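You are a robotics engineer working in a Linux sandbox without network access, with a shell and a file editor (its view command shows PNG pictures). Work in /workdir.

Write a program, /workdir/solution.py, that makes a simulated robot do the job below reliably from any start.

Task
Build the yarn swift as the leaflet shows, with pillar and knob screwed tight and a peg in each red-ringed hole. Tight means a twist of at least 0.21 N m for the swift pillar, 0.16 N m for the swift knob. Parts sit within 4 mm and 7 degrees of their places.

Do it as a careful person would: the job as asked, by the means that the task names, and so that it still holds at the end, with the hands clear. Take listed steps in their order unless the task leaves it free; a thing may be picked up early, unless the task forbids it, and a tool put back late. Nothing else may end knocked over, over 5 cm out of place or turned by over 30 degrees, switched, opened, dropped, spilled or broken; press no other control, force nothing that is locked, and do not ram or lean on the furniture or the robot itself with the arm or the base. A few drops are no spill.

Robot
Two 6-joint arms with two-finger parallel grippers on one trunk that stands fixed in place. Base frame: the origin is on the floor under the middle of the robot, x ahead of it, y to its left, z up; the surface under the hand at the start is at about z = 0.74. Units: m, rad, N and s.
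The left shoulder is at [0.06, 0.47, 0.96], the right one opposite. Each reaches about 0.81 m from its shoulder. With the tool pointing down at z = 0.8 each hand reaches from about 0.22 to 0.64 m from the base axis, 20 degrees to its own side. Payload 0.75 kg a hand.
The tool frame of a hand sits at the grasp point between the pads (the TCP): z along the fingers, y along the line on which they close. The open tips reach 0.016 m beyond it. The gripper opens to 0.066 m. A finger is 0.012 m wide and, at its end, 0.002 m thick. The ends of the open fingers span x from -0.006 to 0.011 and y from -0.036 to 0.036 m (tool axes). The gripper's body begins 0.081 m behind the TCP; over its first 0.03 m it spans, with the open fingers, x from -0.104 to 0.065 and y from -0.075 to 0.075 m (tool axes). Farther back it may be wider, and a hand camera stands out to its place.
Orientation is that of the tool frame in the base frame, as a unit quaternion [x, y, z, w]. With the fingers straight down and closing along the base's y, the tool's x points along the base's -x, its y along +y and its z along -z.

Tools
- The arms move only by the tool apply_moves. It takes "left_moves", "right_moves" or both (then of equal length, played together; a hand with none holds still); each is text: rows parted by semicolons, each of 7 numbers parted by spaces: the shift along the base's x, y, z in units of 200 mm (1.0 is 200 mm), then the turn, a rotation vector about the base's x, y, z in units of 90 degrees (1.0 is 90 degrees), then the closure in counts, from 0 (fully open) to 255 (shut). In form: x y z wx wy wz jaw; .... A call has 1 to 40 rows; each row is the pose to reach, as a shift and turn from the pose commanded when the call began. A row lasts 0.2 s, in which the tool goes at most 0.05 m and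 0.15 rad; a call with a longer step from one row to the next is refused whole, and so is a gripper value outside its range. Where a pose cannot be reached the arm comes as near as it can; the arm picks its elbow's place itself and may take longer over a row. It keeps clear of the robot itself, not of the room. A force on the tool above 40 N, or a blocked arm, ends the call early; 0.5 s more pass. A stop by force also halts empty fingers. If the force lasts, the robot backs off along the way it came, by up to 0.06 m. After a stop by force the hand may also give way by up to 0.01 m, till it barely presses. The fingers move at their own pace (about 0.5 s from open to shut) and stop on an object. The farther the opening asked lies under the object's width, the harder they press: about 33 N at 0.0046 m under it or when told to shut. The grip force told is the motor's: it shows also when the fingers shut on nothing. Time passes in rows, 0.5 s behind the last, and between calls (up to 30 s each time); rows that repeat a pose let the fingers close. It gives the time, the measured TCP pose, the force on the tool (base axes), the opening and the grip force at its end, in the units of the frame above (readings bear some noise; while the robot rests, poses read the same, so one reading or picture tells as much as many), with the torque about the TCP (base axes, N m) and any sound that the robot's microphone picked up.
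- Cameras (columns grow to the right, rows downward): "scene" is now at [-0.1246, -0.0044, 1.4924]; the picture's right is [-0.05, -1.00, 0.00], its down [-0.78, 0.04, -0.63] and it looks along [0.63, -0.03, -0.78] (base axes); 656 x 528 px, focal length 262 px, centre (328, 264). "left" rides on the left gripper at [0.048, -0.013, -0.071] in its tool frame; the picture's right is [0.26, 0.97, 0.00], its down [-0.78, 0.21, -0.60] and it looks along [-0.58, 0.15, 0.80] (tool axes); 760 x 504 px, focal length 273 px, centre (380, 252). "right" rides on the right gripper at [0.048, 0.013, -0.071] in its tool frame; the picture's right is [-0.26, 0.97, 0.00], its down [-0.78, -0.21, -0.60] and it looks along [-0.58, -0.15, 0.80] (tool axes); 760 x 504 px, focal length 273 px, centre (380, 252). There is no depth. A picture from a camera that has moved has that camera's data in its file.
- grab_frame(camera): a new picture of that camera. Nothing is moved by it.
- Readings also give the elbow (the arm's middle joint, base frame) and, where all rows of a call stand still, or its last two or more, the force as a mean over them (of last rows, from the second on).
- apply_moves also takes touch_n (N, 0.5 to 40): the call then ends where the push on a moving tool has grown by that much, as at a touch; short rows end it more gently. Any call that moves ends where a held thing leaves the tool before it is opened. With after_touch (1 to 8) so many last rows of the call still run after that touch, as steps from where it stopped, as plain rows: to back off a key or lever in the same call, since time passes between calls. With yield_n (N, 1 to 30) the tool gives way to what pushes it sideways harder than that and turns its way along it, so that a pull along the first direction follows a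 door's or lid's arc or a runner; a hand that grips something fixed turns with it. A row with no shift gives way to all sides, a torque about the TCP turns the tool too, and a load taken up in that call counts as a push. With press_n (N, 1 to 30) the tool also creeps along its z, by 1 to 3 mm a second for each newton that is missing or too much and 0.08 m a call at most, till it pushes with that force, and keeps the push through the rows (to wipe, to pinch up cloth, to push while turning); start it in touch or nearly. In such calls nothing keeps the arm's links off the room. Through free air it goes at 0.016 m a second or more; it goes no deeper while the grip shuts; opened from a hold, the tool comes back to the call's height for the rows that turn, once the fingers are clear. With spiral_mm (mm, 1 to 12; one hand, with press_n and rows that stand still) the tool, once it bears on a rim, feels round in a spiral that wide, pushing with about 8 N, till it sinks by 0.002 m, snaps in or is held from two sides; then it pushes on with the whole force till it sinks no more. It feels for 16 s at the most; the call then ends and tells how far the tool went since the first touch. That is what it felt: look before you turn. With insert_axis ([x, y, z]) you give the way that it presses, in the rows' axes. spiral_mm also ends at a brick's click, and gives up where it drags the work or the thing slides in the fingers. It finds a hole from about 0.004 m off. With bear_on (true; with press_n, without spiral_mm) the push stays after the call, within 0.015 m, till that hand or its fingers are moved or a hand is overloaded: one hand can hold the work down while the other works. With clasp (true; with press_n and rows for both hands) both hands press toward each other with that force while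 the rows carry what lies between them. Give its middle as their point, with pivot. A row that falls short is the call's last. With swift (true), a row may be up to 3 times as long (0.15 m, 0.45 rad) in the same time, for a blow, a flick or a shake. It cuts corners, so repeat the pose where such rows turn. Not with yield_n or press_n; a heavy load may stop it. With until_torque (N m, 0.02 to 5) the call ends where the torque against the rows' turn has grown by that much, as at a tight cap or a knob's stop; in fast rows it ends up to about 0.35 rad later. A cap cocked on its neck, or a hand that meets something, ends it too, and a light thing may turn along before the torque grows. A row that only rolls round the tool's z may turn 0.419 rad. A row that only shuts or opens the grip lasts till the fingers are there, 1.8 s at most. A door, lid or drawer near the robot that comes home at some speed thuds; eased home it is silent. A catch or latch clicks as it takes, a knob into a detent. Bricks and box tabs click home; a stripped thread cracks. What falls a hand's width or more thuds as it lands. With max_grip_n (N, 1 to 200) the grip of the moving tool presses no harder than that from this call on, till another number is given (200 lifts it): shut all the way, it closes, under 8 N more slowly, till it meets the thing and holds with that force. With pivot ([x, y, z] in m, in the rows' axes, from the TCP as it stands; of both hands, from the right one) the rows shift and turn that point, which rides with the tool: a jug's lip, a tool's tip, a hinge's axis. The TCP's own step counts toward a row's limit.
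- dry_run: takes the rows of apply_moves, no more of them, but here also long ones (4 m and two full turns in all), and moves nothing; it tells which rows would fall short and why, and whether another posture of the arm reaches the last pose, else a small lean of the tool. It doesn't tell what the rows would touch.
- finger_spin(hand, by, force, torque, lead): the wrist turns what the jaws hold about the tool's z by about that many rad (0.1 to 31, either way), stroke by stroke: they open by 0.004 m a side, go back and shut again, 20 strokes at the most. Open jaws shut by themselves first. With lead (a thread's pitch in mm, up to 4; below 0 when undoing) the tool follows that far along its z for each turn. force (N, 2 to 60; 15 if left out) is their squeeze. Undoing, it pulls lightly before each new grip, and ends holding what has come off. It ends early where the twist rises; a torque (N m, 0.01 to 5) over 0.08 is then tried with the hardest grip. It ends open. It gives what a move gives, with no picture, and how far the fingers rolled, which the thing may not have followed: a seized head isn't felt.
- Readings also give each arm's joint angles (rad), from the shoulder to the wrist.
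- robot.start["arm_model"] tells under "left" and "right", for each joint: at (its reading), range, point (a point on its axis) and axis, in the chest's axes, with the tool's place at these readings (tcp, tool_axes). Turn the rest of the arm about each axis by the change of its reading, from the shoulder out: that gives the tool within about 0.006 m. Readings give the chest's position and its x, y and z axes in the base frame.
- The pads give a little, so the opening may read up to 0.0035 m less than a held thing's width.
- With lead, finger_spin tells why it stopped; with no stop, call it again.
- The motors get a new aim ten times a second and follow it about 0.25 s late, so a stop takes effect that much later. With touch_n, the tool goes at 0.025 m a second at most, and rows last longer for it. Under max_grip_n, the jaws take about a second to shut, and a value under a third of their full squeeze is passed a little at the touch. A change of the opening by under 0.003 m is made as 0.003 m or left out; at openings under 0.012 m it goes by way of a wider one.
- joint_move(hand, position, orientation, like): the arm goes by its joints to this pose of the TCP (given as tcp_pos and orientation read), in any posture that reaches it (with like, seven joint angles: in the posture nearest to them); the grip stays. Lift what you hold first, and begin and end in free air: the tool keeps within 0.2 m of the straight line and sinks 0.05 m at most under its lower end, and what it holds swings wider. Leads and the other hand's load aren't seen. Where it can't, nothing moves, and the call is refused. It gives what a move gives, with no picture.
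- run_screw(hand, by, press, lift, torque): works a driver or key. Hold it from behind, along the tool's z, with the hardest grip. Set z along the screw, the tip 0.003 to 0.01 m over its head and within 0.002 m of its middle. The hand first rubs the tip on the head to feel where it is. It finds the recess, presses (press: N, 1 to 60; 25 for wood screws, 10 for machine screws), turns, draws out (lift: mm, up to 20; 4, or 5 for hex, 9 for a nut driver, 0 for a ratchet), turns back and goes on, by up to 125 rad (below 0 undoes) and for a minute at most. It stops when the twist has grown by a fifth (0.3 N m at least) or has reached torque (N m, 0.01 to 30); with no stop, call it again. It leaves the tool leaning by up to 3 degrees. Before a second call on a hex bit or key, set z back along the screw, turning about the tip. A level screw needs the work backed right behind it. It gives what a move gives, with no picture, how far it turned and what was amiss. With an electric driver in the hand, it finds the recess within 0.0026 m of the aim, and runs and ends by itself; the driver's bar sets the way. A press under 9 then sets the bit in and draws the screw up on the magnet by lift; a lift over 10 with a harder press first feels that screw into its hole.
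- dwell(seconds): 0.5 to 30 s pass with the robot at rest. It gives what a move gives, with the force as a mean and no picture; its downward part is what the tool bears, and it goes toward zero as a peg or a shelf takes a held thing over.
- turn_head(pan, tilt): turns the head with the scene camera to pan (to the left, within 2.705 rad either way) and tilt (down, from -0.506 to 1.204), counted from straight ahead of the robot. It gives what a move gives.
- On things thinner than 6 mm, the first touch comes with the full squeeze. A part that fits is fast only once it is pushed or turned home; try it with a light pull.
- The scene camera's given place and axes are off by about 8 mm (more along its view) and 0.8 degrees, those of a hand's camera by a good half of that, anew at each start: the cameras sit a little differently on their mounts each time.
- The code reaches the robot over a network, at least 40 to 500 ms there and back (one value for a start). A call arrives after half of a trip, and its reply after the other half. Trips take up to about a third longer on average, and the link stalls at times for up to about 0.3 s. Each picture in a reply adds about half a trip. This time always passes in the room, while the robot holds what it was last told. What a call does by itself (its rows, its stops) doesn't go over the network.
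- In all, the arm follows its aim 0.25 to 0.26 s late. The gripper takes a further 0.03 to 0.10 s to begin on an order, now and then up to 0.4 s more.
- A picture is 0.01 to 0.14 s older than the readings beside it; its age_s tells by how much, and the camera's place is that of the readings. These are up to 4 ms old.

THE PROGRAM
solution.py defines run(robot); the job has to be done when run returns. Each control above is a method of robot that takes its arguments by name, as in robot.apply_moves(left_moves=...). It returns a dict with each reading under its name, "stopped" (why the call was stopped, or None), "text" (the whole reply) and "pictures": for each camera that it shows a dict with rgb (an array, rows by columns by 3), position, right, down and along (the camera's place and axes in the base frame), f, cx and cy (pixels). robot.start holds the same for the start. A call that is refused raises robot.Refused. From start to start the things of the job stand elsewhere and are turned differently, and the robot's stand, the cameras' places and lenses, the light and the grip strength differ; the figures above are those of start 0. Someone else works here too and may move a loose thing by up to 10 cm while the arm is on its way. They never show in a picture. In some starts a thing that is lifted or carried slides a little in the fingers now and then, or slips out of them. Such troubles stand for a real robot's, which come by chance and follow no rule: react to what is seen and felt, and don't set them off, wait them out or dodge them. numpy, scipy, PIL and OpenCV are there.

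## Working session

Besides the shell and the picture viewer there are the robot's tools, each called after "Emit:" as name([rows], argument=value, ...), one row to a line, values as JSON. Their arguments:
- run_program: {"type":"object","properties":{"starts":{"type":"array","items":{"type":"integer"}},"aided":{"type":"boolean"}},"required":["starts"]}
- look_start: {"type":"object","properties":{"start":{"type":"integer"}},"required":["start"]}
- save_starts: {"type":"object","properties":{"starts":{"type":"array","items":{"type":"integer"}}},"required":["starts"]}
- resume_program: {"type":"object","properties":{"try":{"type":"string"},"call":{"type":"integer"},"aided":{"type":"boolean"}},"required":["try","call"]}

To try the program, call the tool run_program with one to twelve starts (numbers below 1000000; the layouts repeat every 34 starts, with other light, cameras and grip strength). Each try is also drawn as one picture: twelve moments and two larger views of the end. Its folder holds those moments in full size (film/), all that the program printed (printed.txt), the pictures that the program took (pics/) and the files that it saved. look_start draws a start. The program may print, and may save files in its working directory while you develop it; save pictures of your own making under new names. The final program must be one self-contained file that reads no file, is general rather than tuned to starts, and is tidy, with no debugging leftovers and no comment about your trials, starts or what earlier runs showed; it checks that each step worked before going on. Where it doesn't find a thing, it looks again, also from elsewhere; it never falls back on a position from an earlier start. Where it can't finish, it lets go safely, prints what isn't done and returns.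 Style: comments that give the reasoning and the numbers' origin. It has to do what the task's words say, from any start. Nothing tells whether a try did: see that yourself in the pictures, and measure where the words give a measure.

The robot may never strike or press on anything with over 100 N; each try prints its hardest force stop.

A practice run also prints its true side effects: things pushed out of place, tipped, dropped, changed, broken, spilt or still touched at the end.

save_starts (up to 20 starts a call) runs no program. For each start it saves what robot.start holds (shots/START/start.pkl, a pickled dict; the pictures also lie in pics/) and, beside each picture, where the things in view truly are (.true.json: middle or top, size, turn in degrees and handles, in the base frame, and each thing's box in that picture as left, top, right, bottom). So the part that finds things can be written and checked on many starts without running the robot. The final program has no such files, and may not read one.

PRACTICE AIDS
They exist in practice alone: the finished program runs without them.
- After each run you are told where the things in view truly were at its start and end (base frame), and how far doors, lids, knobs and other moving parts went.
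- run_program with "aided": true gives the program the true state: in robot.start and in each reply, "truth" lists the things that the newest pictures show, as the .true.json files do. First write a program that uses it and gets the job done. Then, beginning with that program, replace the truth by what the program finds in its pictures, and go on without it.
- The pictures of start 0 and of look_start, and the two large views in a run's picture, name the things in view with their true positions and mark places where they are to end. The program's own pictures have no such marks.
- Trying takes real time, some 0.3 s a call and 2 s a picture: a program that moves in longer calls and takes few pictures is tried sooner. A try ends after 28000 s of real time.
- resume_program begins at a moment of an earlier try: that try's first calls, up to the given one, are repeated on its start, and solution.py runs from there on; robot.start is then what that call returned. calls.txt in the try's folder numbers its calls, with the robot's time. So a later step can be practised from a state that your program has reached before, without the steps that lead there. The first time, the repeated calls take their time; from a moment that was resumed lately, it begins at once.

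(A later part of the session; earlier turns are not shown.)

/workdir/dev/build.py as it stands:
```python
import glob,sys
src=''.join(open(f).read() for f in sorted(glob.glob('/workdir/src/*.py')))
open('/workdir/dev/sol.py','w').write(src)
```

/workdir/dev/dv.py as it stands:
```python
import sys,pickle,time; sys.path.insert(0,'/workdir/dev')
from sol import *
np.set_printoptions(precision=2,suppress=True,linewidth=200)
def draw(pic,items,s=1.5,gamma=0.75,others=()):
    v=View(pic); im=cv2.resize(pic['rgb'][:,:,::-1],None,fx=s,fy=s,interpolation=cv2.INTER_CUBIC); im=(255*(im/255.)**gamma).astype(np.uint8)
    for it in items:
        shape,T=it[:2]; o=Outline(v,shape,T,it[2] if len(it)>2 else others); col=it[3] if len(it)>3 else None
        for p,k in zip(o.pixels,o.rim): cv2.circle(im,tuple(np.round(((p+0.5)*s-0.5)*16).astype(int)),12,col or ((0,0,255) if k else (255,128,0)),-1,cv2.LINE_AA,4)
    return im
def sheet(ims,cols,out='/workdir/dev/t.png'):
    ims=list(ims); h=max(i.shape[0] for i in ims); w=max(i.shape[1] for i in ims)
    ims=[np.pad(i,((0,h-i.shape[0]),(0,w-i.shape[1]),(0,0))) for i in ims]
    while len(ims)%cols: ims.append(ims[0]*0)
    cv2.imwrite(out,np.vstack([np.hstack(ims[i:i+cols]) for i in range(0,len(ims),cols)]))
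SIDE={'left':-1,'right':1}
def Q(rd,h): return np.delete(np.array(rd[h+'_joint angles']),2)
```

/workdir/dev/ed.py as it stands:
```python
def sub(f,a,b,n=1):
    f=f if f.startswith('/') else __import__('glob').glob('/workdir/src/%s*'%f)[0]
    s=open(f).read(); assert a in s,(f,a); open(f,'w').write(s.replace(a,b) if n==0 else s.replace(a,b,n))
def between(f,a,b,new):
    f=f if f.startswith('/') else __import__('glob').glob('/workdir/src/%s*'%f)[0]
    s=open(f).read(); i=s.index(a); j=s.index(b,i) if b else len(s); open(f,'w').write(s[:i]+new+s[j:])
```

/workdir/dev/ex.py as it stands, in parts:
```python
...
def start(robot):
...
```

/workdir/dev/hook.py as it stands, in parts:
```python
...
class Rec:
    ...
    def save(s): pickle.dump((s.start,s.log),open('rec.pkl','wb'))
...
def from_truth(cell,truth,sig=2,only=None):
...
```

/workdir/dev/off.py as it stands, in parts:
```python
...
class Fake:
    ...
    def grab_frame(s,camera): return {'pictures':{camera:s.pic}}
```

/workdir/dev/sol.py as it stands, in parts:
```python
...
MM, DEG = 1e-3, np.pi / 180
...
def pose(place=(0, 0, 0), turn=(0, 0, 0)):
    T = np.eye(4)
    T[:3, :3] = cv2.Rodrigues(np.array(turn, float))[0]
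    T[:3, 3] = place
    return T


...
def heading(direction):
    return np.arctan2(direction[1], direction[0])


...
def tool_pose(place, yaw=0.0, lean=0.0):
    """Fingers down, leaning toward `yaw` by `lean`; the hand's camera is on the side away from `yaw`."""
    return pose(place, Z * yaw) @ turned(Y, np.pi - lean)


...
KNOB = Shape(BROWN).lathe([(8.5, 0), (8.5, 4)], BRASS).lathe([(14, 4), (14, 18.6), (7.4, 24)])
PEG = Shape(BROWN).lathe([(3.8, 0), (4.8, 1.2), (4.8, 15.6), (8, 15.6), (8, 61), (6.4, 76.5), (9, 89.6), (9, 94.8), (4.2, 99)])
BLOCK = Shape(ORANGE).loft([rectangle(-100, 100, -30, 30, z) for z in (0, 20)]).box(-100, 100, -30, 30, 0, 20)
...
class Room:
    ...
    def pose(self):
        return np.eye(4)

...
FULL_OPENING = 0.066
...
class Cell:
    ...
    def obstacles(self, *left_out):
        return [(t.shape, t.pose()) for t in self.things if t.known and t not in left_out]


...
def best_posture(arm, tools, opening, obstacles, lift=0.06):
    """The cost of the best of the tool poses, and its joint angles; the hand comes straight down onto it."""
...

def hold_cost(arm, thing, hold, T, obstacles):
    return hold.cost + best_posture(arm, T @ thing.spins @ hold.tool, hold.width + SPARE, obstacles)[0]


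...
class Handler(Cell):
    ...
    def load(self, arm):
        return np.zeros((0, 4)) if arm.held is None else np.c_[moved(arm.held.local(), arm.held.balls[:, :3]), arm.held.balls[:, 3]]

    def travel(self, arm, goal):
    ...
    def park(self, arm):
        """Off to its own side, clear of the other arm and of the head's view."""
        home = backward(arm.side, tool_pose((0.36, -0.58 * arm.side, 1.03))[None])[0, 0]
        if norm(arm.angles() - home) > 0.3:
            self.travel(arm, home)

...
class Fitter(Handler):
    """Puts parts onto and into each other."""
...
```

```bash
cd /workdir; cut -c1-210 runs/029_start5/printed.txt | grep -v "truth" | head -70
```

```text
   look 604 l **upper 87/24/92 z0.9 d2.6 | lower 93/82/87 z0.5 d0.2 | foot 94/94/85 z1.4 d0.4 | cross 92/89/97 z0.3 d0.1 | knob 82/77/84 z1.6 d0.6
[np.float64(0.5050252395580215), np.float64(0.609792415758669), np.float64(0.6076745061590682), np.float64(0.46845998812047673)]
>> take #604 t=0 left peg 4 grip(lean 40 at [-3.  0. 56.])
route [ 0.97  0.79  0.8  -0.    1.55 -2.3 ] [ 0.71  0.74  0.99 -0.49  1.93  2.36] [ 0.71  0.83  1.1  -0.46  1.75  2.45]
   look 608 l block 100/76/96 z1.2 d1.0 | p4 87/89/94 z2.3 d1.1 | p3 94/71/89 z1.3 d0.9 | **p2 83/43/92 z1.1 d0.6 | **p1 97/29/90 z1.0 d0.9
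   look 610 l block 100/95/99 z3.5 d1.3 | p4 89/87/82 z1.4 d0.4 | **p3 68/7/83 z0.6 d0.1 | **p2 83/2/86 z0.6 d0.4 | **p1 75/0/72 z0.6 d0.5
   look 614 l p4 82/71/69 z1.9 d2.0 | block 100/71/96 z0.9 d0.4
>> bring #614 t=838 left T[444. -82. 824.] z[-0. -0.  1.] 0.0556 None
route [ 0.71  0.85  1.1  -0.44  1.73  2.47] [ 0.71  0.74  0.99 -0.47  1.93  2.37] [ 0.97  0.7   0.88 -0.03  0.85  0.04] [ 0.97  0.73  1.04 -0.04  0.66  0.05]
   look 618 l lower 100/96/85 z0.4 d0.6 | p4 89/82/78 z1.5 d0.2
   look 620 l lower 100/95/84 z0.4 d0.2 | p4 88/79/79 z0.6 d0.1
near l #622 t=851 tcp [442.1 -80.  899.4] miss [ 0.1 -0.3 -0.8 -1.6 -3.1 -2. ] lead [  1. -12. -14.  -2.  -8.   1.] F [-3.9, 5.3, 0.0] T [-0.05, -0.04, -0.03] w 0.0146
sunk to 0.008291117012702354
down l #625 t=857 tcp [443.5 -81.3 888.3] miss [-1.9  1.4 -8.3  6.2  7.3 -1.9] lead [ 0. -6.  1.  6. -9. -8.] F [-0.2, 0.5, 5.6] T [0.17, 0.1, 0.0] w 0.0146
worked to 0.0008714747435218939
down l #628 t=865 tcp [443.1 -80.8 880.9] miss [-1.4  0.6 -0.9 -0.9  6.   2.7] lead [  0. -12.  -0.   4.  -9.   1.] F [1.1, -0.7, 2.3] T [0.07, 0.07, -0.03] w 0.0146
   look 629 l lower 90/73/98 z0.7 d0.6 | p4 74/73/71 z3.2 d0.5
looked l #629 t=865 tcp [443.1 -80.8 881.1] miss [-1.2  1.4 -1.  -3.3  5.1  7.5] lead [  0. -12.  -0.   4.  -9.   1.] F [1.1, -0.7, 2.3] T [0.07, 0.07, -0.03] w 0.0146
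   look 633 l lower 100/56/91 z1.6 d0.8 | p4 97/91/98 z1.0 d0.4
peg 4 at [444.2 -81.3 823.8] yaw 127.0 tilt 0.7 [-114.12   -0.06    2.25]
[np.float64(0.504195924261053), np.float64(0.6108226692146242), np.float64(0.4436809536539005), inf]
>> take #634 t=870 left peg 3 grip(lean 25 at [-1.  0. 57.])
route [ 0.96  0.73  1.02  0.01  0.68 -0.03] [ 0.96  0.47  1.06  0.01  0.9  -0.03] [ 0.56  0.54  1.46 -0.25  1.49  2.58] [ 0.56  0.57  1.48 -0.25  1.45  2.59]
   look 639 l block 98/82/90 z1.1 d0.8 | p3 90/78/95 z1.7 d1.3 | p2 89/77/97 z1.2 d0.9 | p1 93/60/91 z0.9 d0.6
   look 641 l block 100/80/92 z0.8 d0.3 | p3 78/82/86 z1.8 d0.9 | p2 85/62/82 z1.8 d0.6 | **p1 90/32/71 z1.3 d0.4
   look 645 l **block 100/0/89 z2.8 d0.6 | p3 87/72/69 z1.4 d1.6 | **p2 100/0/99 z0.8 d0.5
>> bring #645 t=888 left T[284. -58. 824.] z[0. 0. 1.] 0.0556 None
route [ 0.56  0.59  1.48 -0.25  1.43  2.6 ] [ 1.16  0.29  1.45  0.01  0.96 -0.03] [ 1.16  0.51  1.32  0.01  0.87 -0.03]
   look 648 l lower 92/92/94 z1.7 d1.4 | upper 95/94/92 z0.8 d0.1 | p3 90/70/72 z1.0 d0.1 | **foot 76/49/98 z0.7 d0.1 | **cross 79/0/100 z0.2 d0.1 | **pillar 7/1/9 z0.0 d0.0 | p4 96/90/98 z0.4 d0.1 | **knob 62/
   look 650 l lower 91/92/94 z1.9 d0.9 | upper 94/95/93 z1.3 d0.2 | p3 90/66/67 z0.6 d0.1 | **foot 81/43/98 z1.0 d0.3 | **pillar 17/12/16 z0.1 d0.0 | p4 97/92/98 z0.5 d0.2 | **knob 62/45/83 z2.4 d0.8
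near l #652 t=899 tcp [285.  -58.9 898.6] miss [-0.1  0.2 -0.8  0.7 -0.2 -3.6] lead [ -1. -22.  -0.   1.  -9.   0.] F [-0.2, -1.0, 0.1] T [-0.05, -0.01, -0.03] w 0.0146
sunk to -0.0015710596297934254
down l #655 t=905 tcp [285.  -58.7 877.6] miss [-0.2  0.1  1.6  1.8  1.  -1.8] lead [ -0. -10.  -3.   3.  -5.  -5.] F [0.6, -0.3, 1.6] T [0.08, 0.05, -0.01] w 0.0146
worked to -0.0015710596297934254
down l #655 t=905 tcp [285.  -58.7 877.6] miss [-0.2  0.1  1.6  1.8  1.  -1.8] lead [ -0. -10.  -3.   3.  -5.  -5.] F [0.6, -0.3, 1.6] T [0.08, 0.05, -0.01] w 0.0146
   look 656 l lower 69/63/93 z3.0 d0.4 | upper 82/75/97 z4.5 d0.8 | foot 97/95/99 z1.4 d0.3 | **cross 99/0/99 z0.8 d0.2 | p3 93/86/63 z0.7 d0.1 | **pillar 47/46/36 z1.2 d0.4 | **knob 58/42/66 z1.5 d0.5
looked l #656 t=905 tcp [284.6 -59.  878.6] miss [ 0.1  0.1  0.5  4.9 -3.6 -6. ] lead [ -0. -10.  -3.   3.  -5.  -5.] F [0.6, -0.3, 1.6] T [0.08, 0.05, -0.01] w 0.0146
   look 660 l **lower 81/79/96 z5.4 d0.7 | **upper 94/93/97 z5.7 d0.6 | foot 99/95/95 z0.8 d0.3 | p3 94/92/93 z1.4 d0.4 | p4 95/92/97 z1.2 d0.5 | knob 71/60/89 z1.9 d0.8
peg 3 at [284.5 -59.5 823.8] yaw -143.0 tilt 1.5 [114.22   0.12   2.33]
[np.float64(0.5055733627369863), np.float64(0.4105192367624879), inf, inf]
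>> take #661 t=911 left peg 2 grip(lean 25 at [-1.  0. 57.])
route [ 1.17  0.51  1.32 -0.02  0.86  0.06] [ 1.17  0.29  1.45 -0.01  0.95  0.06] [ 0.49  0.42  1.66 -0.27  1.4   2.54] [ 0.49  0.45  1.68 -0.27  1.35  2.55]
   look 666 l block 100/92/87 z2.7 d1.4 | p2 90/84/95 z1.6 d1.3 | p1 100/87/88 z0.8 d0.5
   look 668 l block 100/88/92 z1.5 d0.2 | p2 80/81/83 z0.9 d0.5 | p1 96/60/82 z1.2 d0.4
   look 672 l block 100/93/89 z1.1 d0.3 | p2 88/82/72 z1.7 d2.0
>> bring #672 t=928 left T[466.  78. 823.] z[0. 0. 1.] 0.0556 None
route [ 0.49  0.48  1.69 -0.28  1.33  2.57] [ 0.79  0.43  1.24 -0.07  1.03  0.16] [ 0.79  0.47  1.38 -0.08  0.84  0.18]
   look 675 l lower 91/86/91 z3.1 d2.1 | upper 98/97/95 z1.6 d0.2 | p2 91/81/73 z1.1 d0.2 | foot 99/96/98 z2.0 d0.5 | cross 100/97/99 z1.1 d0.3 | p4 83/78/99 z2.8 d0.7
   look 677 l lower 87/79/91 z1.5 d0.4 | upper 99/99/94 z1.3 d0.2 | foot 100/95/99 z1.3 d0.4 | p2 90/76/70 z0.4 d0.1 | cross 100/95/100 z1.0 d0.3 | **p4 61/53/99 z1.4 d0.4
near l #681 t=942 tcp [465.2  80.3 896.7] miss [ 0.   0.2  0.6  0.9 -0.1 -0.2] lead [ -4. -23.  -8.   0.   1.  -0.] F [2.2, -3.0, 0.9] T [0.11, 0.01, -0.05] w 0.0146
sunk to -0.00027547773594394087
down l #684 t=947 tcp [465.2  79.8 878.4] miss [ 0.3  0.6  0.3 -0.  -2.9  3.4] lead [  1. -10.   3.  -9. -11.  13.] F [0.5, 0.3, 1.6] T [0.04, 0.07, -0.03] w 0.0146
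worked to -0.00027547773594394087
down l #684 t=947 tcp [465.2  79.8 878.4] miss [ 0.3  0.6  0.3 -0.  -2.9  3.4] lead [  1. -10.   3.  -9. -11.  13.] F [0.5, 0.3, 1.6] T [0.04, 0.07, -0.03] w 0.0146
   look 685 l lower 98/98/96 z2.1 d0.7 | upper 99/98/99 z1.3 d0.2 | p2 95/82/64 z0.5 d0.1 | p4 64/58/99 z0.3 d0.1
looked l #685 t=947 tcp [465.4  79.7 879.2] miss [ 0.6 -0.2 -0.5 -0.6 -0.9  4. ] lead [  1. -10.   3.  -9. -11.  13.] F [0.5, 0.3, 1.6] T [0.04, 0.07, -0.03] w 0.0146
   look 689 l lower 100/99/95 z0.7 d0.3 | upper 99/98/99 z0.6 d0.1 | foot 100/96/97 z1.0 d0.3 | cross 99/97/98 z0.8 d0.2 | p2 90/91/92 z0.7 d0.5 | p4 84/89/93 z0.9 d0.3
peg 2 at [465.6  79.5 822.8] yaw -142.4 tilt 0.8 [-114.      0.08    1.86]
[np.float64(0.36528380082486783), inf, inf, inf]
>> take #690 t=953 left peg 1 grip(lean 25 at [-1.  0. 57.])
route [ 0.79  0.47  1.39 -0.1   0.85  0.23] [ 0.8   0.25  1.51 -0.09  0.95  0.22] [ 0.41  0.32  1.83 -0.3   1.31  2.49] [ 0.41  0.35  1.85 -0.3   1.26  2.5 ]
   look 695 l block 100/97/86 z2.2 d1.4 | p1 100/97/93 z2.0 d1.1
   look 697 l block 100/97/89 z1.3 d0.4 | p1 91/88/80 z0.5 d0.1
   look 701 l block 100/98/90 z1.0 d0.4 | p1 78/79/73 z1.2 d1.2
>> bring #701 t=970 left T[305. 100. 824.] z[-0. -0.  1.] 0.0556 None
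route [ 0.42  0.38  1.86 -0.32  1.24  2.53] [ 0.42  0.23  1.74 -0.3   1.5   2.45] [ 0.88  0.12  1.92  0.35  0.73 -0.78]
   look 704 l lower 96/96/89 z1.0 d1.0 | upper 97/96/99 z0.7 d0.1 | p1 70/69/69 z2.0 d0.5 | foot 90/84/90 z2.1 d0.7 | cross 98/97/93 z1.4 d0.5 | p2 84/88/98 z1.1 d0.4 | **pillar 53/49/3 z0.3 d0.1
   look 706 l lower 95/93/88 z1.1 d0.2 | upper 99/97/97 z0.6 d0.1 | p1 71/67/66 z1.6 d0.3 | foot 84/77/90 z1.9 d0.6 | cross 97/96/94 z1.4 d0.5 | p2 93/90/96 z0.4 d0.1 | **pillar 59/55/31 z0.2 d0.1
near l #712 t=986 tcp [306.5 101.1 898.7] miss [-1.5  0.4 -0.4  2.3  6.8 -0.4] lead [  2. -19.  -7.  13.   3.  -9.] F [2.8, -2.3, -0.2] T [0.1, 0.06, -0.02] w 0.0146
sunk to 0.0009541860900698085
```

View /workdir/runs/029_start5/film.png

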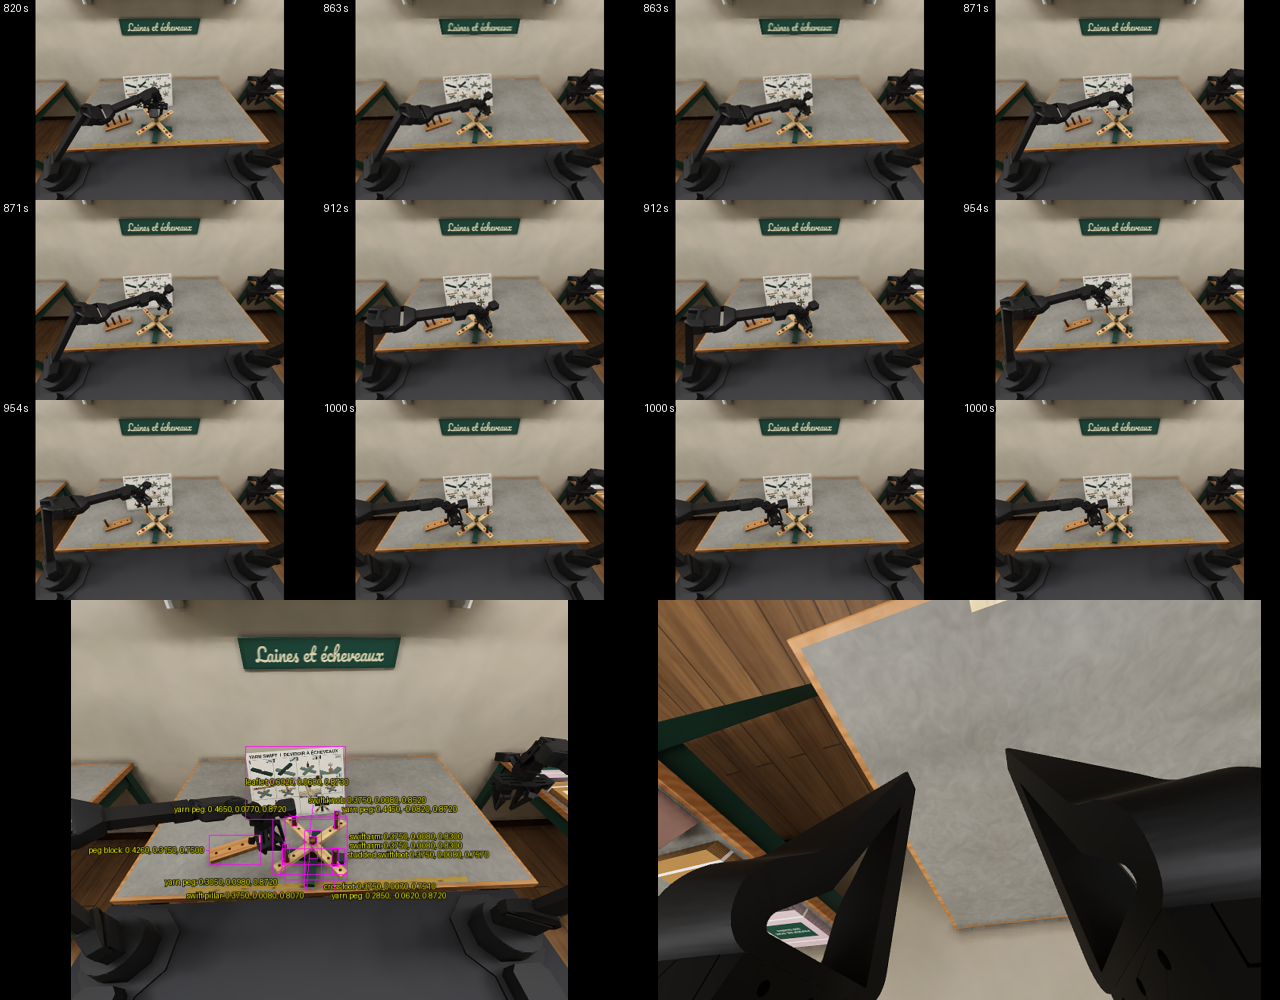

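```bash
cd /workdir/dev; export OMP_NUM_THREADS=1; cat > t23.py <<'E'
from dv import *
import json,glob
L=[];H=[]
for s in range(34):
    st=pickle.load(open(f'/workdir/shots/{s}/start.pkl','rb'))
    H.append(st['left_tcp_pos']+st['right_tcp_pos']+list(st['head pan, tilt']))
    for f in glob.glob(f'/workdir/shots/{s}/pics/*scene*.true.json'):
        tr=json.load(open(f)); tr=tr if isinstance(tr,list) else tr.get('things',tr)
        for t in tr:
            if t['name']=='leaflet': L.append(t['centre']+[t['yaw']])
        print(s,[t['tilt'] for t in tr if t['name']=='swift arm'],[t['tilt'] for t in tr if 'foot' in t['name']],[t['tilt'] for t in tr if 'pillar' in t['name'] or 'knob' in t['name']],end=' | ')
print();print(np.min(H,0),np.max(H,0)); print(np.min(L,0),np.max(L,0))
E
python3 t23.py
python3 - <<'E'
from ed import *
sub('20','(4.8, 15.6), (8, 15.6)','(4.8, 15.8), (8, 15.8)')
sub('60','def hold_cost(','''def viewing_posture(arm, T, long, obstacles):
    """Joint angles from which the hand's camera sees a place beyond the fingers, a long thing lying across the picture."""
    across = heading(T[:3, 1]) + np.array([-30, 0, 30, 150, 180, 210]) * DEG
    for yaws, lean in itertools.product([across] * long + [np.arange(12) * 30 * DEG], np.array([0, 20, 35, 50]) * DEG):
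        tools = np.array([tool_pose(T[:3, 3], yaw, lean) @ pose(-0.17 * Z) for yaw in yaws])
        cost, q = best_posture(arm, tools, FULL_OPENING, obstacles, 0.02)
        if cost < 1.5:
            return q
    return None


def hold_cost(''')
E
python3 build.py; cat > ../solution.py <<'E'
import sys; sys.path.insert(0,'/workdir/dev')
from ex import *
def run(robot):
    robot=Rec(robot)
    try: go(robot)
    finally: robot.save()
def go(robot):
    c=Fitter(robot); L,R=c.arms
    for a in c.arms: c.park(a)
    robot.grab_frame(camera='scene'); from_truth(c,robot.truth)
    for a,things in((R,[c.cross,c.upper,c.lower]),(L,[c.foot,c.block,c.pillar,c.knob,c.ring])):
        for t in things:
            if not t.known: print('unseen',t.name); continue
            q=viewing_posture(a,pose(t.shape.centre*Z)@t.pose(),t.shape.radius>.09,c.obstacles())
            if q is None: print('no view',t.name); continue
            c.travel(a,q); robot.grab_frame(camera=a.name)
        c.park(a)
E
```

```text
0 [0, 180] [0, 180] [89, 0] | 2 [0, 180] [0, 180] [89, 0] | 3 [0, 180] [0, 180] [89, 0] | 4 [0, 180] [0, 180] [89, 0] | 5 [0, 180] [0, 180] [89, 0] | 6 [0, 180] [0, 180] [89, 0] | 8 [0, 180] [0, 180] [89, 0] | 9 [0, 180] [0, 180] [89, 0] | 10 [0, 180] [0, 180] [89, 0] | 15 [0, 180] [0, 180] [89, 0] | 16 [0, 180] [0, 180] [89, 0] | 19 [0, 180] [0, 180] [89, 0] | 20 [0, 180] [0, 180] [89, 0] | 21 [0, 180] [0, 180] [89, 0] | 24 [0, 180] [0, 180] [89, 0] | 28 [0, 180] [0, 180] [89, 0] | 29 [0, 180] [0, 180] [89, 0] | 30 [0, 180] [0, 180] [89, 0] | 33 [0, 180] [0, 180] [89, 0] | 
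[ 0.31  0.01  0.95  0.28 -0.62  0.94 -0.31  0.67] [0.45 0.73 1.08 0.39 0.02 1.08 0.15 1.13]
[  0.69   0.01   0.87 -84.  ] [  0.75   0.07   0.87 -83.  ]
```

Emit:
run_program(starts=[0,1,2,3,4,5,6,7,8,9,10,11], aided=true)

```text
start 0: the program crashed; ended at 5 s after 4 calls; force stops 0; side effects: none; picture: runs/030_start0/film.png
truly, at the start (base frame, m): studded swift foot middle [0.486, -0.092, 0.757], turned -106.0 degrees; cross foot middle [0.535, -0.444, 0.751], turned 25.0 degrees; bearing ring middle [0.531, 0.363, 0.744], turned -52.0 degrees; swift arm middle [0.635, -0.111, 0.749], turned -101.0 degrees; swift arm middle [0.54, -0.322, 0.749], turned 2.0 degrees; yarn peg middle [0.717, 0.29, 0.793], turned -127.0 degrees; yarn peg middle [0.687, 0.25, 0.793], turned -127.0 degrees; yarn peg middle [0.657, 0.209, 0.793], turned -127.0 degrees; yarn peg middle [0.627, 0.169, 0.793], turned -127.0 degrees; swift pillar middle [0.475, 0.109, 0.756], turned 151.0 degrees; swift knob middle [0.41, 0.235, 0.752], turned 153.0 degrees; peg block middle [0.672, 0.23, 0.75], turned -127.0 degrees
truly, at the end (base frame, m): studded swift foot middle [0.486, -0.092, 0.757], turned -106.0 degrees; cross foot middle [0.535, -0.444, 0.751], turned 25.0 degrees; bearing ring middle [0.531, 0.363, 0.744], turned -52.0 degrees; swift arm middle [0.635, -0.111, 0.749], turned -101.0 degrees; swift arm middle [0.54, -0.322, 0.749], turned 2.0 degrees; yarn peg middle [0.717, 0.29, 0.793], turned -127.0 degrees; yarn peg middle [0.687, 0.25, 0.793], turned -127.0 degrees; yarn peg middle [0.657, 0.209, 0.793], turned -127.0 degrees; yarn peg middle [0.627, 0.169, 0.793], turned -127.0 degrees; swift pillar middle [0.475, 0.109, 0.756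], turned 151.0 degrees; swift knob middle [0.41, 0.235, 0.752], turned 153.0 degrees
Traceback (most recent call last):
  File "solution.py", line 5, in run
    try: go(robot)
         ~~^^^^^^^
  File "solution.py", line 14, in go
    q=viewing_posture(a,pose(t.shape.centre*Z)@t.pose(),t.shape.radius>.09,c.obstacles())
  File "/workdir/dev/sol.py", line 991, in viewing_posture
    for yaws, lean in itertools.product([across] * long + [np.arange(12) * 30 * DEG], np.array([0, 20, 35, 50]) * DEG):
                                        ~~~~~~~~~^~~~~~
TypeError: can't multiply sequence by non-int of type 'numpy.bool'

start 1: the program ran to its end; ended at 5 s after 4 calls; force stops 0; side effects: none; picture: runs/030_start1/film.png
truly, at the start (base frame, m): 
truly, at the end (base frame, m): 
unseen cross foot
unseen upper arm
unseen lower arm
unseen studded foot
unseen peg block
unseen pillar
unseen knob
unseen bearing ring

start 2: the program crashed; ended at 6 s after 4 calls; force stops 0; side effects: none; picture: runs/030_start2/film.png
truly, at the start (base frame, m): studded swift foot middle [0.425, -0.216, 0.757], turned -14.0 degrees; cross foot middle [0.451, -0.554, 0.751], turned -5.0 degrees; bearing ring middle [0.522, -0.068, 0.744], turned -150.0 degrees; swift arm middle [0.422, -0.411, 0.749], turned 1.0 degrees; swift arm middle [0.453, -0.486, 0.749], turned 3.0 degrees; yarn peg middle [0.414, 0.1, 0.793], turned -125.0 degrees; yarn peg middle [0.386, 0.059, 0.793], turned -125.0 degrees; yarn peg middle [0.357, 0.018, 0.793], turned -125.0 degrees; yarn peg middle [0.329, -0.024, 0.793], turned -125.0 degrees; swift pillar middle [0.631, 0.207, 0.756], turned 158.0 degrees; swift knob middle [0.353, 0.188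, 0.752], turned 122.0 degrees; peg block middle [0.372, 0.038, 0.75], turned -125.0 degrees
truly, at the end (base frame, m): studded swift foot middle [0.425, -0.216, 0.757], turned -14.0 degrees; cross foot middle [0.451, -0.554, 0.751], turned -5.0 degrees; bearing ring middle [0.522, -0.068, 0.744], turned -150.0 degrees; swift arm middle [0.422, -0.411, 0.749], turned 1.0 degrees; swift arm middle [0.453, -0.486, 0.749], turned 3.0 degrees; yarn peg middle [0.414, 0.1, 0.793], turned -125.0 degrees; yarn peg middle [0.386, 0.059, 0.793], turned -125.0 degrees; yarn peg middle [0.357, 0.018, 0.793], turned -125.0 degrees; yarn peg middle [0.329, -0.024, 0.793], turned -125.0 degrees; swift pillar middle [0.631, 0.207, 0.756], turned 158.0 degrees; swift knob middle [0.353, 0.188, 0.752], turned 122.0 degrees
Traceback (most recent call last):
  File "solution.py", line 5, in run
    try: go(robot)
         ~~^^^^^^^
  File "solution.py", line 14, in go
    q=viewing_posture(a,pose(t.shape.centre*Z)@t.pose(),t.shape.radius>.09,c.obstacles())
  File "/workdir/dev/sol.py", line 991, in viewing_posture
    for yaws, lean in itertools.product([across] * long + [np.arange(12) * 30 * DEG], np.array([0, 20, 35, 50]) * DEG):
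                                        ~~~~~~~~~^~~~~~
TypeError: can't multiply sequence by non-int of type 'numpy.bool'

start 3: the program crashed; ended at 5 s after 4 calls; force stops 0; side effects: none; picture: runs/030_start3/film.png
truly, at the start (base frame, m): studded swift foot middle [0.574, -0.142, 0.757], turned 132.0 degrees; cross foot middle [0.557, -0.505, 0.751], turned -3.0 degrees; bearing ring middle [0.643, 0.207, 0.744], turned -27.0 degrees; swift arm middle [0.611, -0.58, 0.749], turned -175.0 degrees; swift arm middle [0.565, -0.331, 0.749], turned 21.0 degrees; yarn peg middle [0.572, 0.28, 0.793], turned -94.0 degrees; yarn peg middle [0.568, 0.231, 0.793], turned -94.0 degrees; yarn peg middle [0.564, 0.181, 0.793], turned -94.0 degrees; yarn peg middle [0.56, 0.131, 0.793], turned -94.0 degrees; swift pillar middle [0.452, 0.328, 0.756], turned 114.0 degrees; swift knob middle [0.343, -0.067, 0.752], turned 122.0 degrees
truly, at the end (base frame, m): studded swift foot middle [0.574, -0.142, 0.757], turned 132.0 degrees; cross foot middle [0.557, -0.505, 0.751], turned -3.0 degrees; bearing ring middle [0.643, 0.207, 0.744], turned -27.0 degrees; swift arm middle [0.611, -0.58, 0.749], turned -175.0 degrees; swift arm middle [0.565, -0.331, 0.749], turned 21.0 degrees; yarn peg middle [0.572, 0.28, 0.793], turned -94.0 degrees; yarn peg middle [0.568, 0.231, 0.793], turned -94.0 degrees; yarn peg middle [0.564, 0.181, 0.793], turned -94.0 degrees; yarn peg middle [0.56, 0.131, 0.793], turned -94.0 degrees; swift pillar middle [0.452, 0.328, 0.756], turned 114.0 degrees; swift knob middle [0.343, -0.067, 0.752], turned 122.0 degrees
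Traceback (most recent call last):
  File "solution.py", line 5, in run
    try: go(robot)
         ~~^^^^^^^
  File "solution.py", line 14, in go
    q=viewing_posture(a,pose(t.shape.centre*Z)@t.pose(),t.shape.radius>.09,c.obstacles())
  File "/workdir/dev/sol.py", line 991, in viewing_posture
    for yaws, lean in itertools.product([across] * long + [np.arange(12) * 30 * DEG], np.array([0, 20, 35, 50]) * DEG):
                                        ~~~~~~~~~^~~~~~
TypeError: can't multiply sequence by non-int of type 'numpy.bool'

start 4: the program crashed; ended at 5 s after 4 calls; force stops 0; side effects: none; picture: runs/030_start4/film.png
truly, at the start (base frame, m): studded swift foot middle [0.422, 0.009, 0.757], turned -106.0 degrees; cross foot middle [0.378, -0.375, 0.751], turned 22.0 degrees; bearing ring middle [0.571, 0.546, 0.744], turned -44.0 degrees; swift arm middle [0.416, -0.188, 0.749], turned -15.0 degrees; swift arm middle [0.45, -0.28, 0.749], turned 0.0 degrees; yarn peg middle [0.428, 0.38, 0.793], turned -90.0 degrees; yarn peg middle [0.428, 0.33, 0.793], turned -90.0 degrees; yarn peg middle [0.428, 0.28, 0.793], turned -90.0 degrees; yarn peg middle [0.429, 0.23, 0.793], turned -90.0 degrees; swift pillar middle [0.566, 0.148, 0.756], turned 73.0 degrees; swift knob middle [0.34, 0.313, 0.752], turned -124.0 degrees; peg block middle [0.428, 0.305, 0.75], turned -90.0 degrees
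truly, at the end (base frame, m): studded swift foot middle [0.422, 0.009, 0.757], turned -106.0 degrees; cross foot middle [0.378, -0.375, 0.751], turned 22.0 degrees; bearing ring middle [0.571, 0.546, 0.744], turned -44.0 degrees; swift arm middle [0.416, -0.188, 0.749], turned -15.0 degrees; swift arm middle [0.45, -0.28, 0.749], turned 0.0 degrees; yarn peg middle [0.428, 0.38, 0.793], turned -90.0 degrees; yarn peg middle [0.428, 0.33, 0.793], turned -90.0 degrees; yarn peg middle [0.428, 0.28, 0.793], turned -90.0 degrees; yarn peg middle [0.429, 0.23, 0.793], turned -90.0 degrees; swift pillar middle [0.566, 0.148, 0.756], turned 73.0 degrees; swift knob middle [0.34, 0.313, 0.752], turned -124.0 degrees; peg block middle [0.428, 0.305, 0.75], turned -90.0 degrees
Traceback (most recent call last):
  File "solution.py", line 5, in run
    try: go(robot)
         ~~^^^^^^^
  File "solution.py", line 14, in go
    q=viewing_posture(a,pose(t.shape.centre*Z)@t.pose(),t.shape.radius>.09,c.obstacles())
  File "/workdir/dev/sol.py", line 991, in viewing_posture
    for yaws, lean in itertools.product([across] * long + [np.arange(12) * 30 * DEG], np.array([0, 20, 35, 50]) * DEG):
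                                        ~~~~~~~~~^~~~~~
TypeError: can't multiply sequence by non-int of type 'numpy.bool'

start 5: the program crashed; ended at 6 s after 4 calls; force stops 0; side effects: none; picture: runs/030_start5/film.png
truly, at the start (base frame, m): studded swift foot middle [0.387, -0.013, 0.757], turned 89.0 degrees; cross foot middle [0.462, -0.479, 0.751], turned 20.0 degrees; bearing ring middle [0.302, 0.141, 0.744], turned 3.0 degrees; swift arm middle [0.434, -0.327, 0.749], turned 2.0 degrees; swift arm middle [0.472, -0.384, 0.749], turned 0.0 degrees; yarn peg middle [0.4, 0.383, 0.793], turned -68.0 degrees; yarn peg middle [0.419, 0.336, 0.793], turned -68.0 degrees; yarn peg middle [0.437, 0.29, 0.793], turned -68.0 degrees; yarn peg middle [0.456, 0.243, 0.793], turned -68.0 degrees; swift pillar middle [0.306, 0.346, 0.756], turned -113.0 degrees; swift knob middle [0.454, 0.146, 0.752], turned -117.0 degrees; peg block middle [0.428, 0.313, 0.75], turned -68.0 degrees; leaflet middle [0.692, 0.068, 0.873], turned -84.0 degrees
truly, at the end (base frame, m): studded swift foot middle [0.387, -0.013, 0.757], turned 89.0 degrees; cross foot middle [0.462, -0.479, 0.751], turned 20.0 degrees; bearing ring middle [0.302, 0.141, 0.744], turned 3.0 degrees; swift arm middle [0.434, -0.327, 0.749], turned 2.0 degrees; swift arm middle [0.472, -0.384, 0.749], turned 0.0 degrees; yarn peg middle [0.4, 0.383, 0.793], turned -68.0 degrees; yarn peg middle [0.419, 0.336, 0.793], turned -68.0 degrees; yarn peg middle [0.437, 0.29, 0.793], turned -68.0 degrees; yarn peg middle [0.456, 0.243, 0.793], turned -68.0 degrees; swift pillar middle [0.306, 0.346, 0.756], turned -113.0 degrees; swift knob middle [0.454, 0.146, 0.752], turned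 -117.0 degrees; peg block middle [0.428, 0.313, 0.75], turned -68.0 degrees
Traceback (most recent call last):
  File "solution.py", line 5, in run
    try: go(robot)
         ~~^^^^^^^
  File "solution.py", line 14, in go
    q=viewing_posture(a,pose(t.shape.centre*Z)@t.pose(),t.shape.radius>.09,c.obstacles())
  File "/workdir/dev/sol.py", line 991, in viewing_posture
    for yaws, lean in itertools.product([across] * long + [np.arange(12) * 30 * DEG], np.array([0, 20, 35, 50]) * DEG):
                                        ~~~~~~~~~^~~~~~
TypeError: can't multiply sequence by non-int of type 'numpy.bool'

start 6: the program crashed; ended at 5 s after 4 calls; force stops 0; side effects: none; picture: runs/030_start6/film.png
truly, at the start (base frame, m): studded swift foot middle [0.482, -0.136, 0.757], turned 7.0 degrees; cross foot middle [0.618, -0.458, 0.751], turned 9.0 degrees; bearing ring middle [0.481, 0.394, 0.744], turned -143.0 degrees; swift arm middle [0.575, -0.283, 0.749], turned -3.0 degrees; swift arm middle [0.53, -0.366, 0.749], turned 3.0 degrees; yarn peg middle [0.592, 0.335, 0.793], turned -88.0 degrees; yarn peg middle [0.594, 0.285, 0.793], turned -88.0 degrees; yarn peg middle [0.595, 0.235, 0.793], turned -88.0 degrees; yarn peg middle [0.597, 0.185, 0.793], turned -88.0 degrees; swift pillar middle [0.485, 0.129, 0.756], turned 23.0 degrees; swift knob middle [0.474, 0.033, 0.752], turned -158.0 degrees
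truly, at the end (base frame, m): studded swift foot middle [0.482, -0.136, 0.757], turned 7.0 degrees; cross foot middle [0.618, -0.458, 0.751], turned 9.0 degrees; bearing ring middle [0.481, 0.394, 0.744], turned -143.0 degrees; swift arm middle [0.575, -0.283, 0.749], turned -3.0 degrees; swift arm middle [0.53, -0.366, 0.749], turned 3.0 degrees; yarn peg middle [0.592, 0.335, 0.793], turned -88.0 degrees; yarn peg middle [0.594, 0.285, 0.793], turned -88.0 degrees; yarn peg middle [0.595, 0.235, 0.793], turned -88.0 degrees; yarn peg middle [0.597, 0.185, 0.793], turned -88.0 degrees; swift pillar middle [0.485, 0.129, 0.756], turned 23.0 degrees; swift knob middle [0.474, 0.033, 0.752], turned -158.0 degrees
Traceback (most recent call last):
  File "solution.py", line 5, in run
    try: go(robot)
         ~~^^^^^^^
  File "solution.py", line 14, in go
    q=viewing_posture(a,pose(t.shape.centre*Z)@t.pose(),t.shape.radius>.09,c.obstacles())
  File "/workdir/dev/sol.py", line 991, in viewing_posture
    for yaws, lean in itertools.product([across] * long + [np.arange(12) * 30 * DEG], np.array([0, 20, 35, 50]) * DEG):
                                        ~~~~~~~~~^~~~~~
TypeError: can't multiply sequence by non-int of type 'numpy.bool'

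start 7: the program ran to its end; ended at 5 s after 4 calls; force stops 0; side effects: none; picture: runs/030_start7/film.png
truly, at the start (base frame, m): 
truly, at the end (base frame, m): 
unseen cross foot
unseen upper arm
unseen lower arm
unseen studded foot
unseen peg block
unseen pillar
unseen knob
unseen bearing ring

start 8: the program crashed; ended at 5 s after 4 calls; force stops 0; side effects: none; picture: runs/030_start8/film.png
truly, at the start (base frame, m): studded swift foot middle [0.459, 0.177, 0.757], turned -9.0 degrees; cross foot middle [0.436, -0.371, 0.751], turned 11.0 degrees; bearing ring middle [0.275, 0.349, 0.744], turned -126.0 degrees; swift arm middle [0.575, -0.063, 0.749], turned 127.0 degrees; swift arm middle [0.468, -0.243, 0.749], turned 0.0 degrees; yarn peg middle [0.577, 0.4, 0.793], turned -64.0 degrees; yarn peg middle [0.599, 0.355, 0.793], turned -64.0 degrees; yarn peg middle [0.62, 0.31, 0.793], turned -64.0 degrees; yarn peg middle [0.642, 0.265, 0.793], turned -64.0 degrees; swift pillar middle [0.363, 0.341, 0.756], turned -132.0 degrees; swift knob middle [0.436, 0.502, 0.752], turned -117.0 degrees; peg block middle [0.61, 0.333, 0.75], turned -64.0 degrees
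truly, at the end (base frame, m): studded swift foot middle [0.459, 0.177, 0.757], turned -9.0 degrees; cross foot middle [0.436, -0.371, 0.751], turned 11.0 degrees; bearing ring middle [0.275, 0.349, 0.744], turned -126.0 degrees; swift arm middle [0.575, -0.063, 0.749], turned 127.0 degrees; swift arm middle [0.468, -0.243, 0.749], turned 0.0 degrees; yarn peg middle [0.577, 0.4, 0.793], turned -64.0 degrees; yarn peg middle [0.599, 0.355, 0.793], turned -64.0 degrees; yarn peg middle [0.62, 0.31, 0.793], turned -64.0 degrees; yarn peg middle [0.642, 0.265, 0.793], turned -64.0 degrees; swift pillar middle [0.363, 0.341, 0.756], turned -132.0 degrees; swift knob middle [0.436, 0.502, 0.752], turned -117.0 degrees; peg block middle [0.61, 0.333, 0.75], turned -64.0 degrees
Traceback (most recent call last):
  File "solution.py", line 5, in run
    try: go(robot)
         ~~^^^^^^^
  File "solution.py", line 14, in go
    q=viewing_posture(a,pose(t.shape.centre*Z)@t.pose(),t.shape.radius>.09,c.obstacles())
  File "/workdir/dev/sol.py", line 991, in viewing_posture
    for yaws, lean in itertools.product([across] * long + [np.arange(12) * 30 * DEG], np.array([0, 20, 35, 50]) * DEG):
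                                        ~~~~~~~~~^~~~~~
TypeError: can't multiply sequence by non-int of type 'numpy.bool'

start 9: the program crashed; ended at 6 s after 4 calls; force stops 0; side effects: none; picture: runs/030_start9/film.png
truly, at the start (base frame, m): studded swift foot middle [0.445, 0.078, 0.757], turned -168.0 degrees; cross foot middle [0.567, -0.429, 0.751], turned 4.0 degrees; bearing ring middle [0.308, 0.255, 0.744], turned -18.0 degrees; swift arm middle [0.431, -0.089, 0.749], turned -14.0 degrees; swift arm middle [0.441, -0.301, 0.749], turned 18.0 degrees; yarn peg middle [0.616, 0.309, 0.793], turned -84.0 degrees; yarn peg middle [0.621, 0.259, 0.793], turned -84.0 degrees; yarn peg middle [0.626, 0.21, 0.793], turned -84.0 degrees; yarn peg middle [0.631, 0.16, 0.793], turned -84.0 degrees; swift pillar middle [0.444, 0.191, 0.756], turned -137.0 degrees; swift knob middle [0.517, 0.335, 0.752], turned 165.0 degrees; peg block middle [0.623, 0.235, 0.75], turned -84.0 degrees
truly, at the end (base frame, m): studded swift foot middle [0.445, 0.078, 0.757], turned -168.0 degrees; cross foot middle [0.567, -0.429, 0.751], turned 4.0 degrees; bearing ring middle [0.308, 0.255, 0.744], turned -18.0 degrees; swift arm middle [0.431, -0.089, 0.749], turned -14.0 degrees; swift arm middle [0.441, -0.301, 0.749], turned 18.0 degrees; yarn peg middle [0.616, 0.309, 0.793], turned -84.0 degrees; yarn peg middle [0.621, 0.259, 0.793], turned -84.0 degrees; yarn peg middle [0.626, 0.21, 0.793], turned -84.0 degrees; yarn peg middle [0.631, 0.16, 0.793], turned -84.0 degrees; swift pillar middle [0.444, 0.191, 0.756], turned -137.0 degrees; swift knob middle [0.517, 0.335, 0.752], turned 165.0 degrees
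Traceback (most recent call last):
  File "solution.py", line 5, in run
    try: go(robot)
         ~~^^^^^^^
  File "solution.py", line 14, in go
    q=viewing_posture(a,pose(t.shape.centre*Z)@t.pose(),t.shape.radius>.09,c.obstacles())
  File "/workdir/dev/sol.py", line 991, in viewing_posture
    for yaws, lean in itertools.product([across] * long + [np.arange(12) * 30 * DEG], np.array([0, 20, 35, 50]) * DEG):
                                        ~~~~~~~~~^~~~~~
TypeError: can't multiply sequence by non-int of type 'numpy.bool'

start 10: the program crashed; ended at 6 s after 4 calls; force stops 0; side effects: none; picture: runs/030_start10/film.png
truly, at the start (base frame, m): studded swift foot middle [0.414, -0.065, 0.757], turned 57.0 degrees; cross foot middle [0.417, -0.505, 0.751], turned 24.0 degrees; bearing ring middle [0.312, 0.322, 0.744], turned 19.0 degrees; swift arm middle [0.363, -0.237, 0.749], turned -1.0 degrees; swift arm middle [0.49, -0.345, 0.749], turned -1.0 degrees; yarn peg middle [0.4, 0.361, 0.793], turned -75.0 degrees; yarn peg middle [0.413, 0.313, 0.793], turned -75.0 degrees; yarn peg middle [0.426, 0.265, 0.793], turned -75.0 degrees; yarn peg middle [0.439, 0.216, 0.793], turned -75.0 degrees; swift pillar middle [0.525, 0.256, 0.756], turned -82.0 degrees; swift knob middle [0.383, 0.131, 0.752], turned 93.0 degrees; peg block middle [0.419, 0.289, 0.75], turned -75.0 degrees; leaflet middle [0.751, 0.014, 0.873], turned -83.0 degrees
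truly, at the end (base frame, m): studded swift foot middle [0.414, -0.065, 0.757], turned 57.0 degrees; cross foot middle [0.417, -0.505, 0.751], turned 24.0 degrees; bearing ring middle [0.312, 0.322, 0.744], turned 19.0 degrees; swift arm middle [0.363, -0.237, 0.749], turned -1.0 degrees; swift arm middle [0.49, -0.345, 0.749], turned -1.0 degrees; yarn peg middle [0.4, 0.361, 0.793], turned -75.0 degrees; yarn peg middle [0.413, 0.313, 0.793], turned -75.0 degrees; yarn peg middle [0.426, 0.265, 0.793], turned -75.0 degrees; yarn peg middle [0.439, 0.216, 0.793], turned -75.0 degrees; swift pillar middle [0.525, 0.256, 0.756], turned -82.0 degrees; swift knob middle [0.383, 0.131, 0.752], turned 93.0 degrees; peg block middle [0.419, 0.289, 0.75], turned -75.0 degrees
Traceback (most recent call last):
  File "solution.py", line 5, in run
    try: go(robot)
         ~~^^^^^^^
  File "solution.py", line 14, in go
    q=viewing_posture(a,pose(t.shape.centre*Z)@t.pose(),t.shape.radius>.09,c.obstacles())
  File "/workdir/dev/sol.py", line 991, in viewing_posture
    for yaws, lean in itertools.product([across] * long + [np.arange(12) * 30 * DEG], np.array([0, 20, 35, 50]) * DEG):
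                                        ~~~~~~~~~^~~~~~
TypeError: can't multiply sequence by non-int of type 'numpy.bool'

start 11: the program ran to its end; ended at 7 s after 4 calls; force stops 0; side effects: none; picture: runs/030_start11/film.png
truly, at the start (base frame, m): 
truly, at the end (base frame, m): 
unseen cross foot
unseen upper arm
unseen lower arm
unseen studded foot
unseen peg block
unseen pillar
unseen knob
unseen bearing ring
```

```bash
cd /workdir/dev; export OMP_NUM_THREADS=1; cat > t24.py <<'E'
from dv import *
D=[]
for s in range(12):
    st,log=pickle.load(open(f'/workdir/runs/030_start{s}/rec.pkl','rb'))
    r=[r for n,k,r in log if n=='grab_frame'][0]; D.append((s,r['pictures']['scene'],r.get('truth') or []))
pickle.dump(D,open('scenes.pkl','wb'))
sheet([d[1]['rgb'][:,:,::-1] for d in D[:9]],3)
E
python3 t24.py
```

```text
(no output)
```

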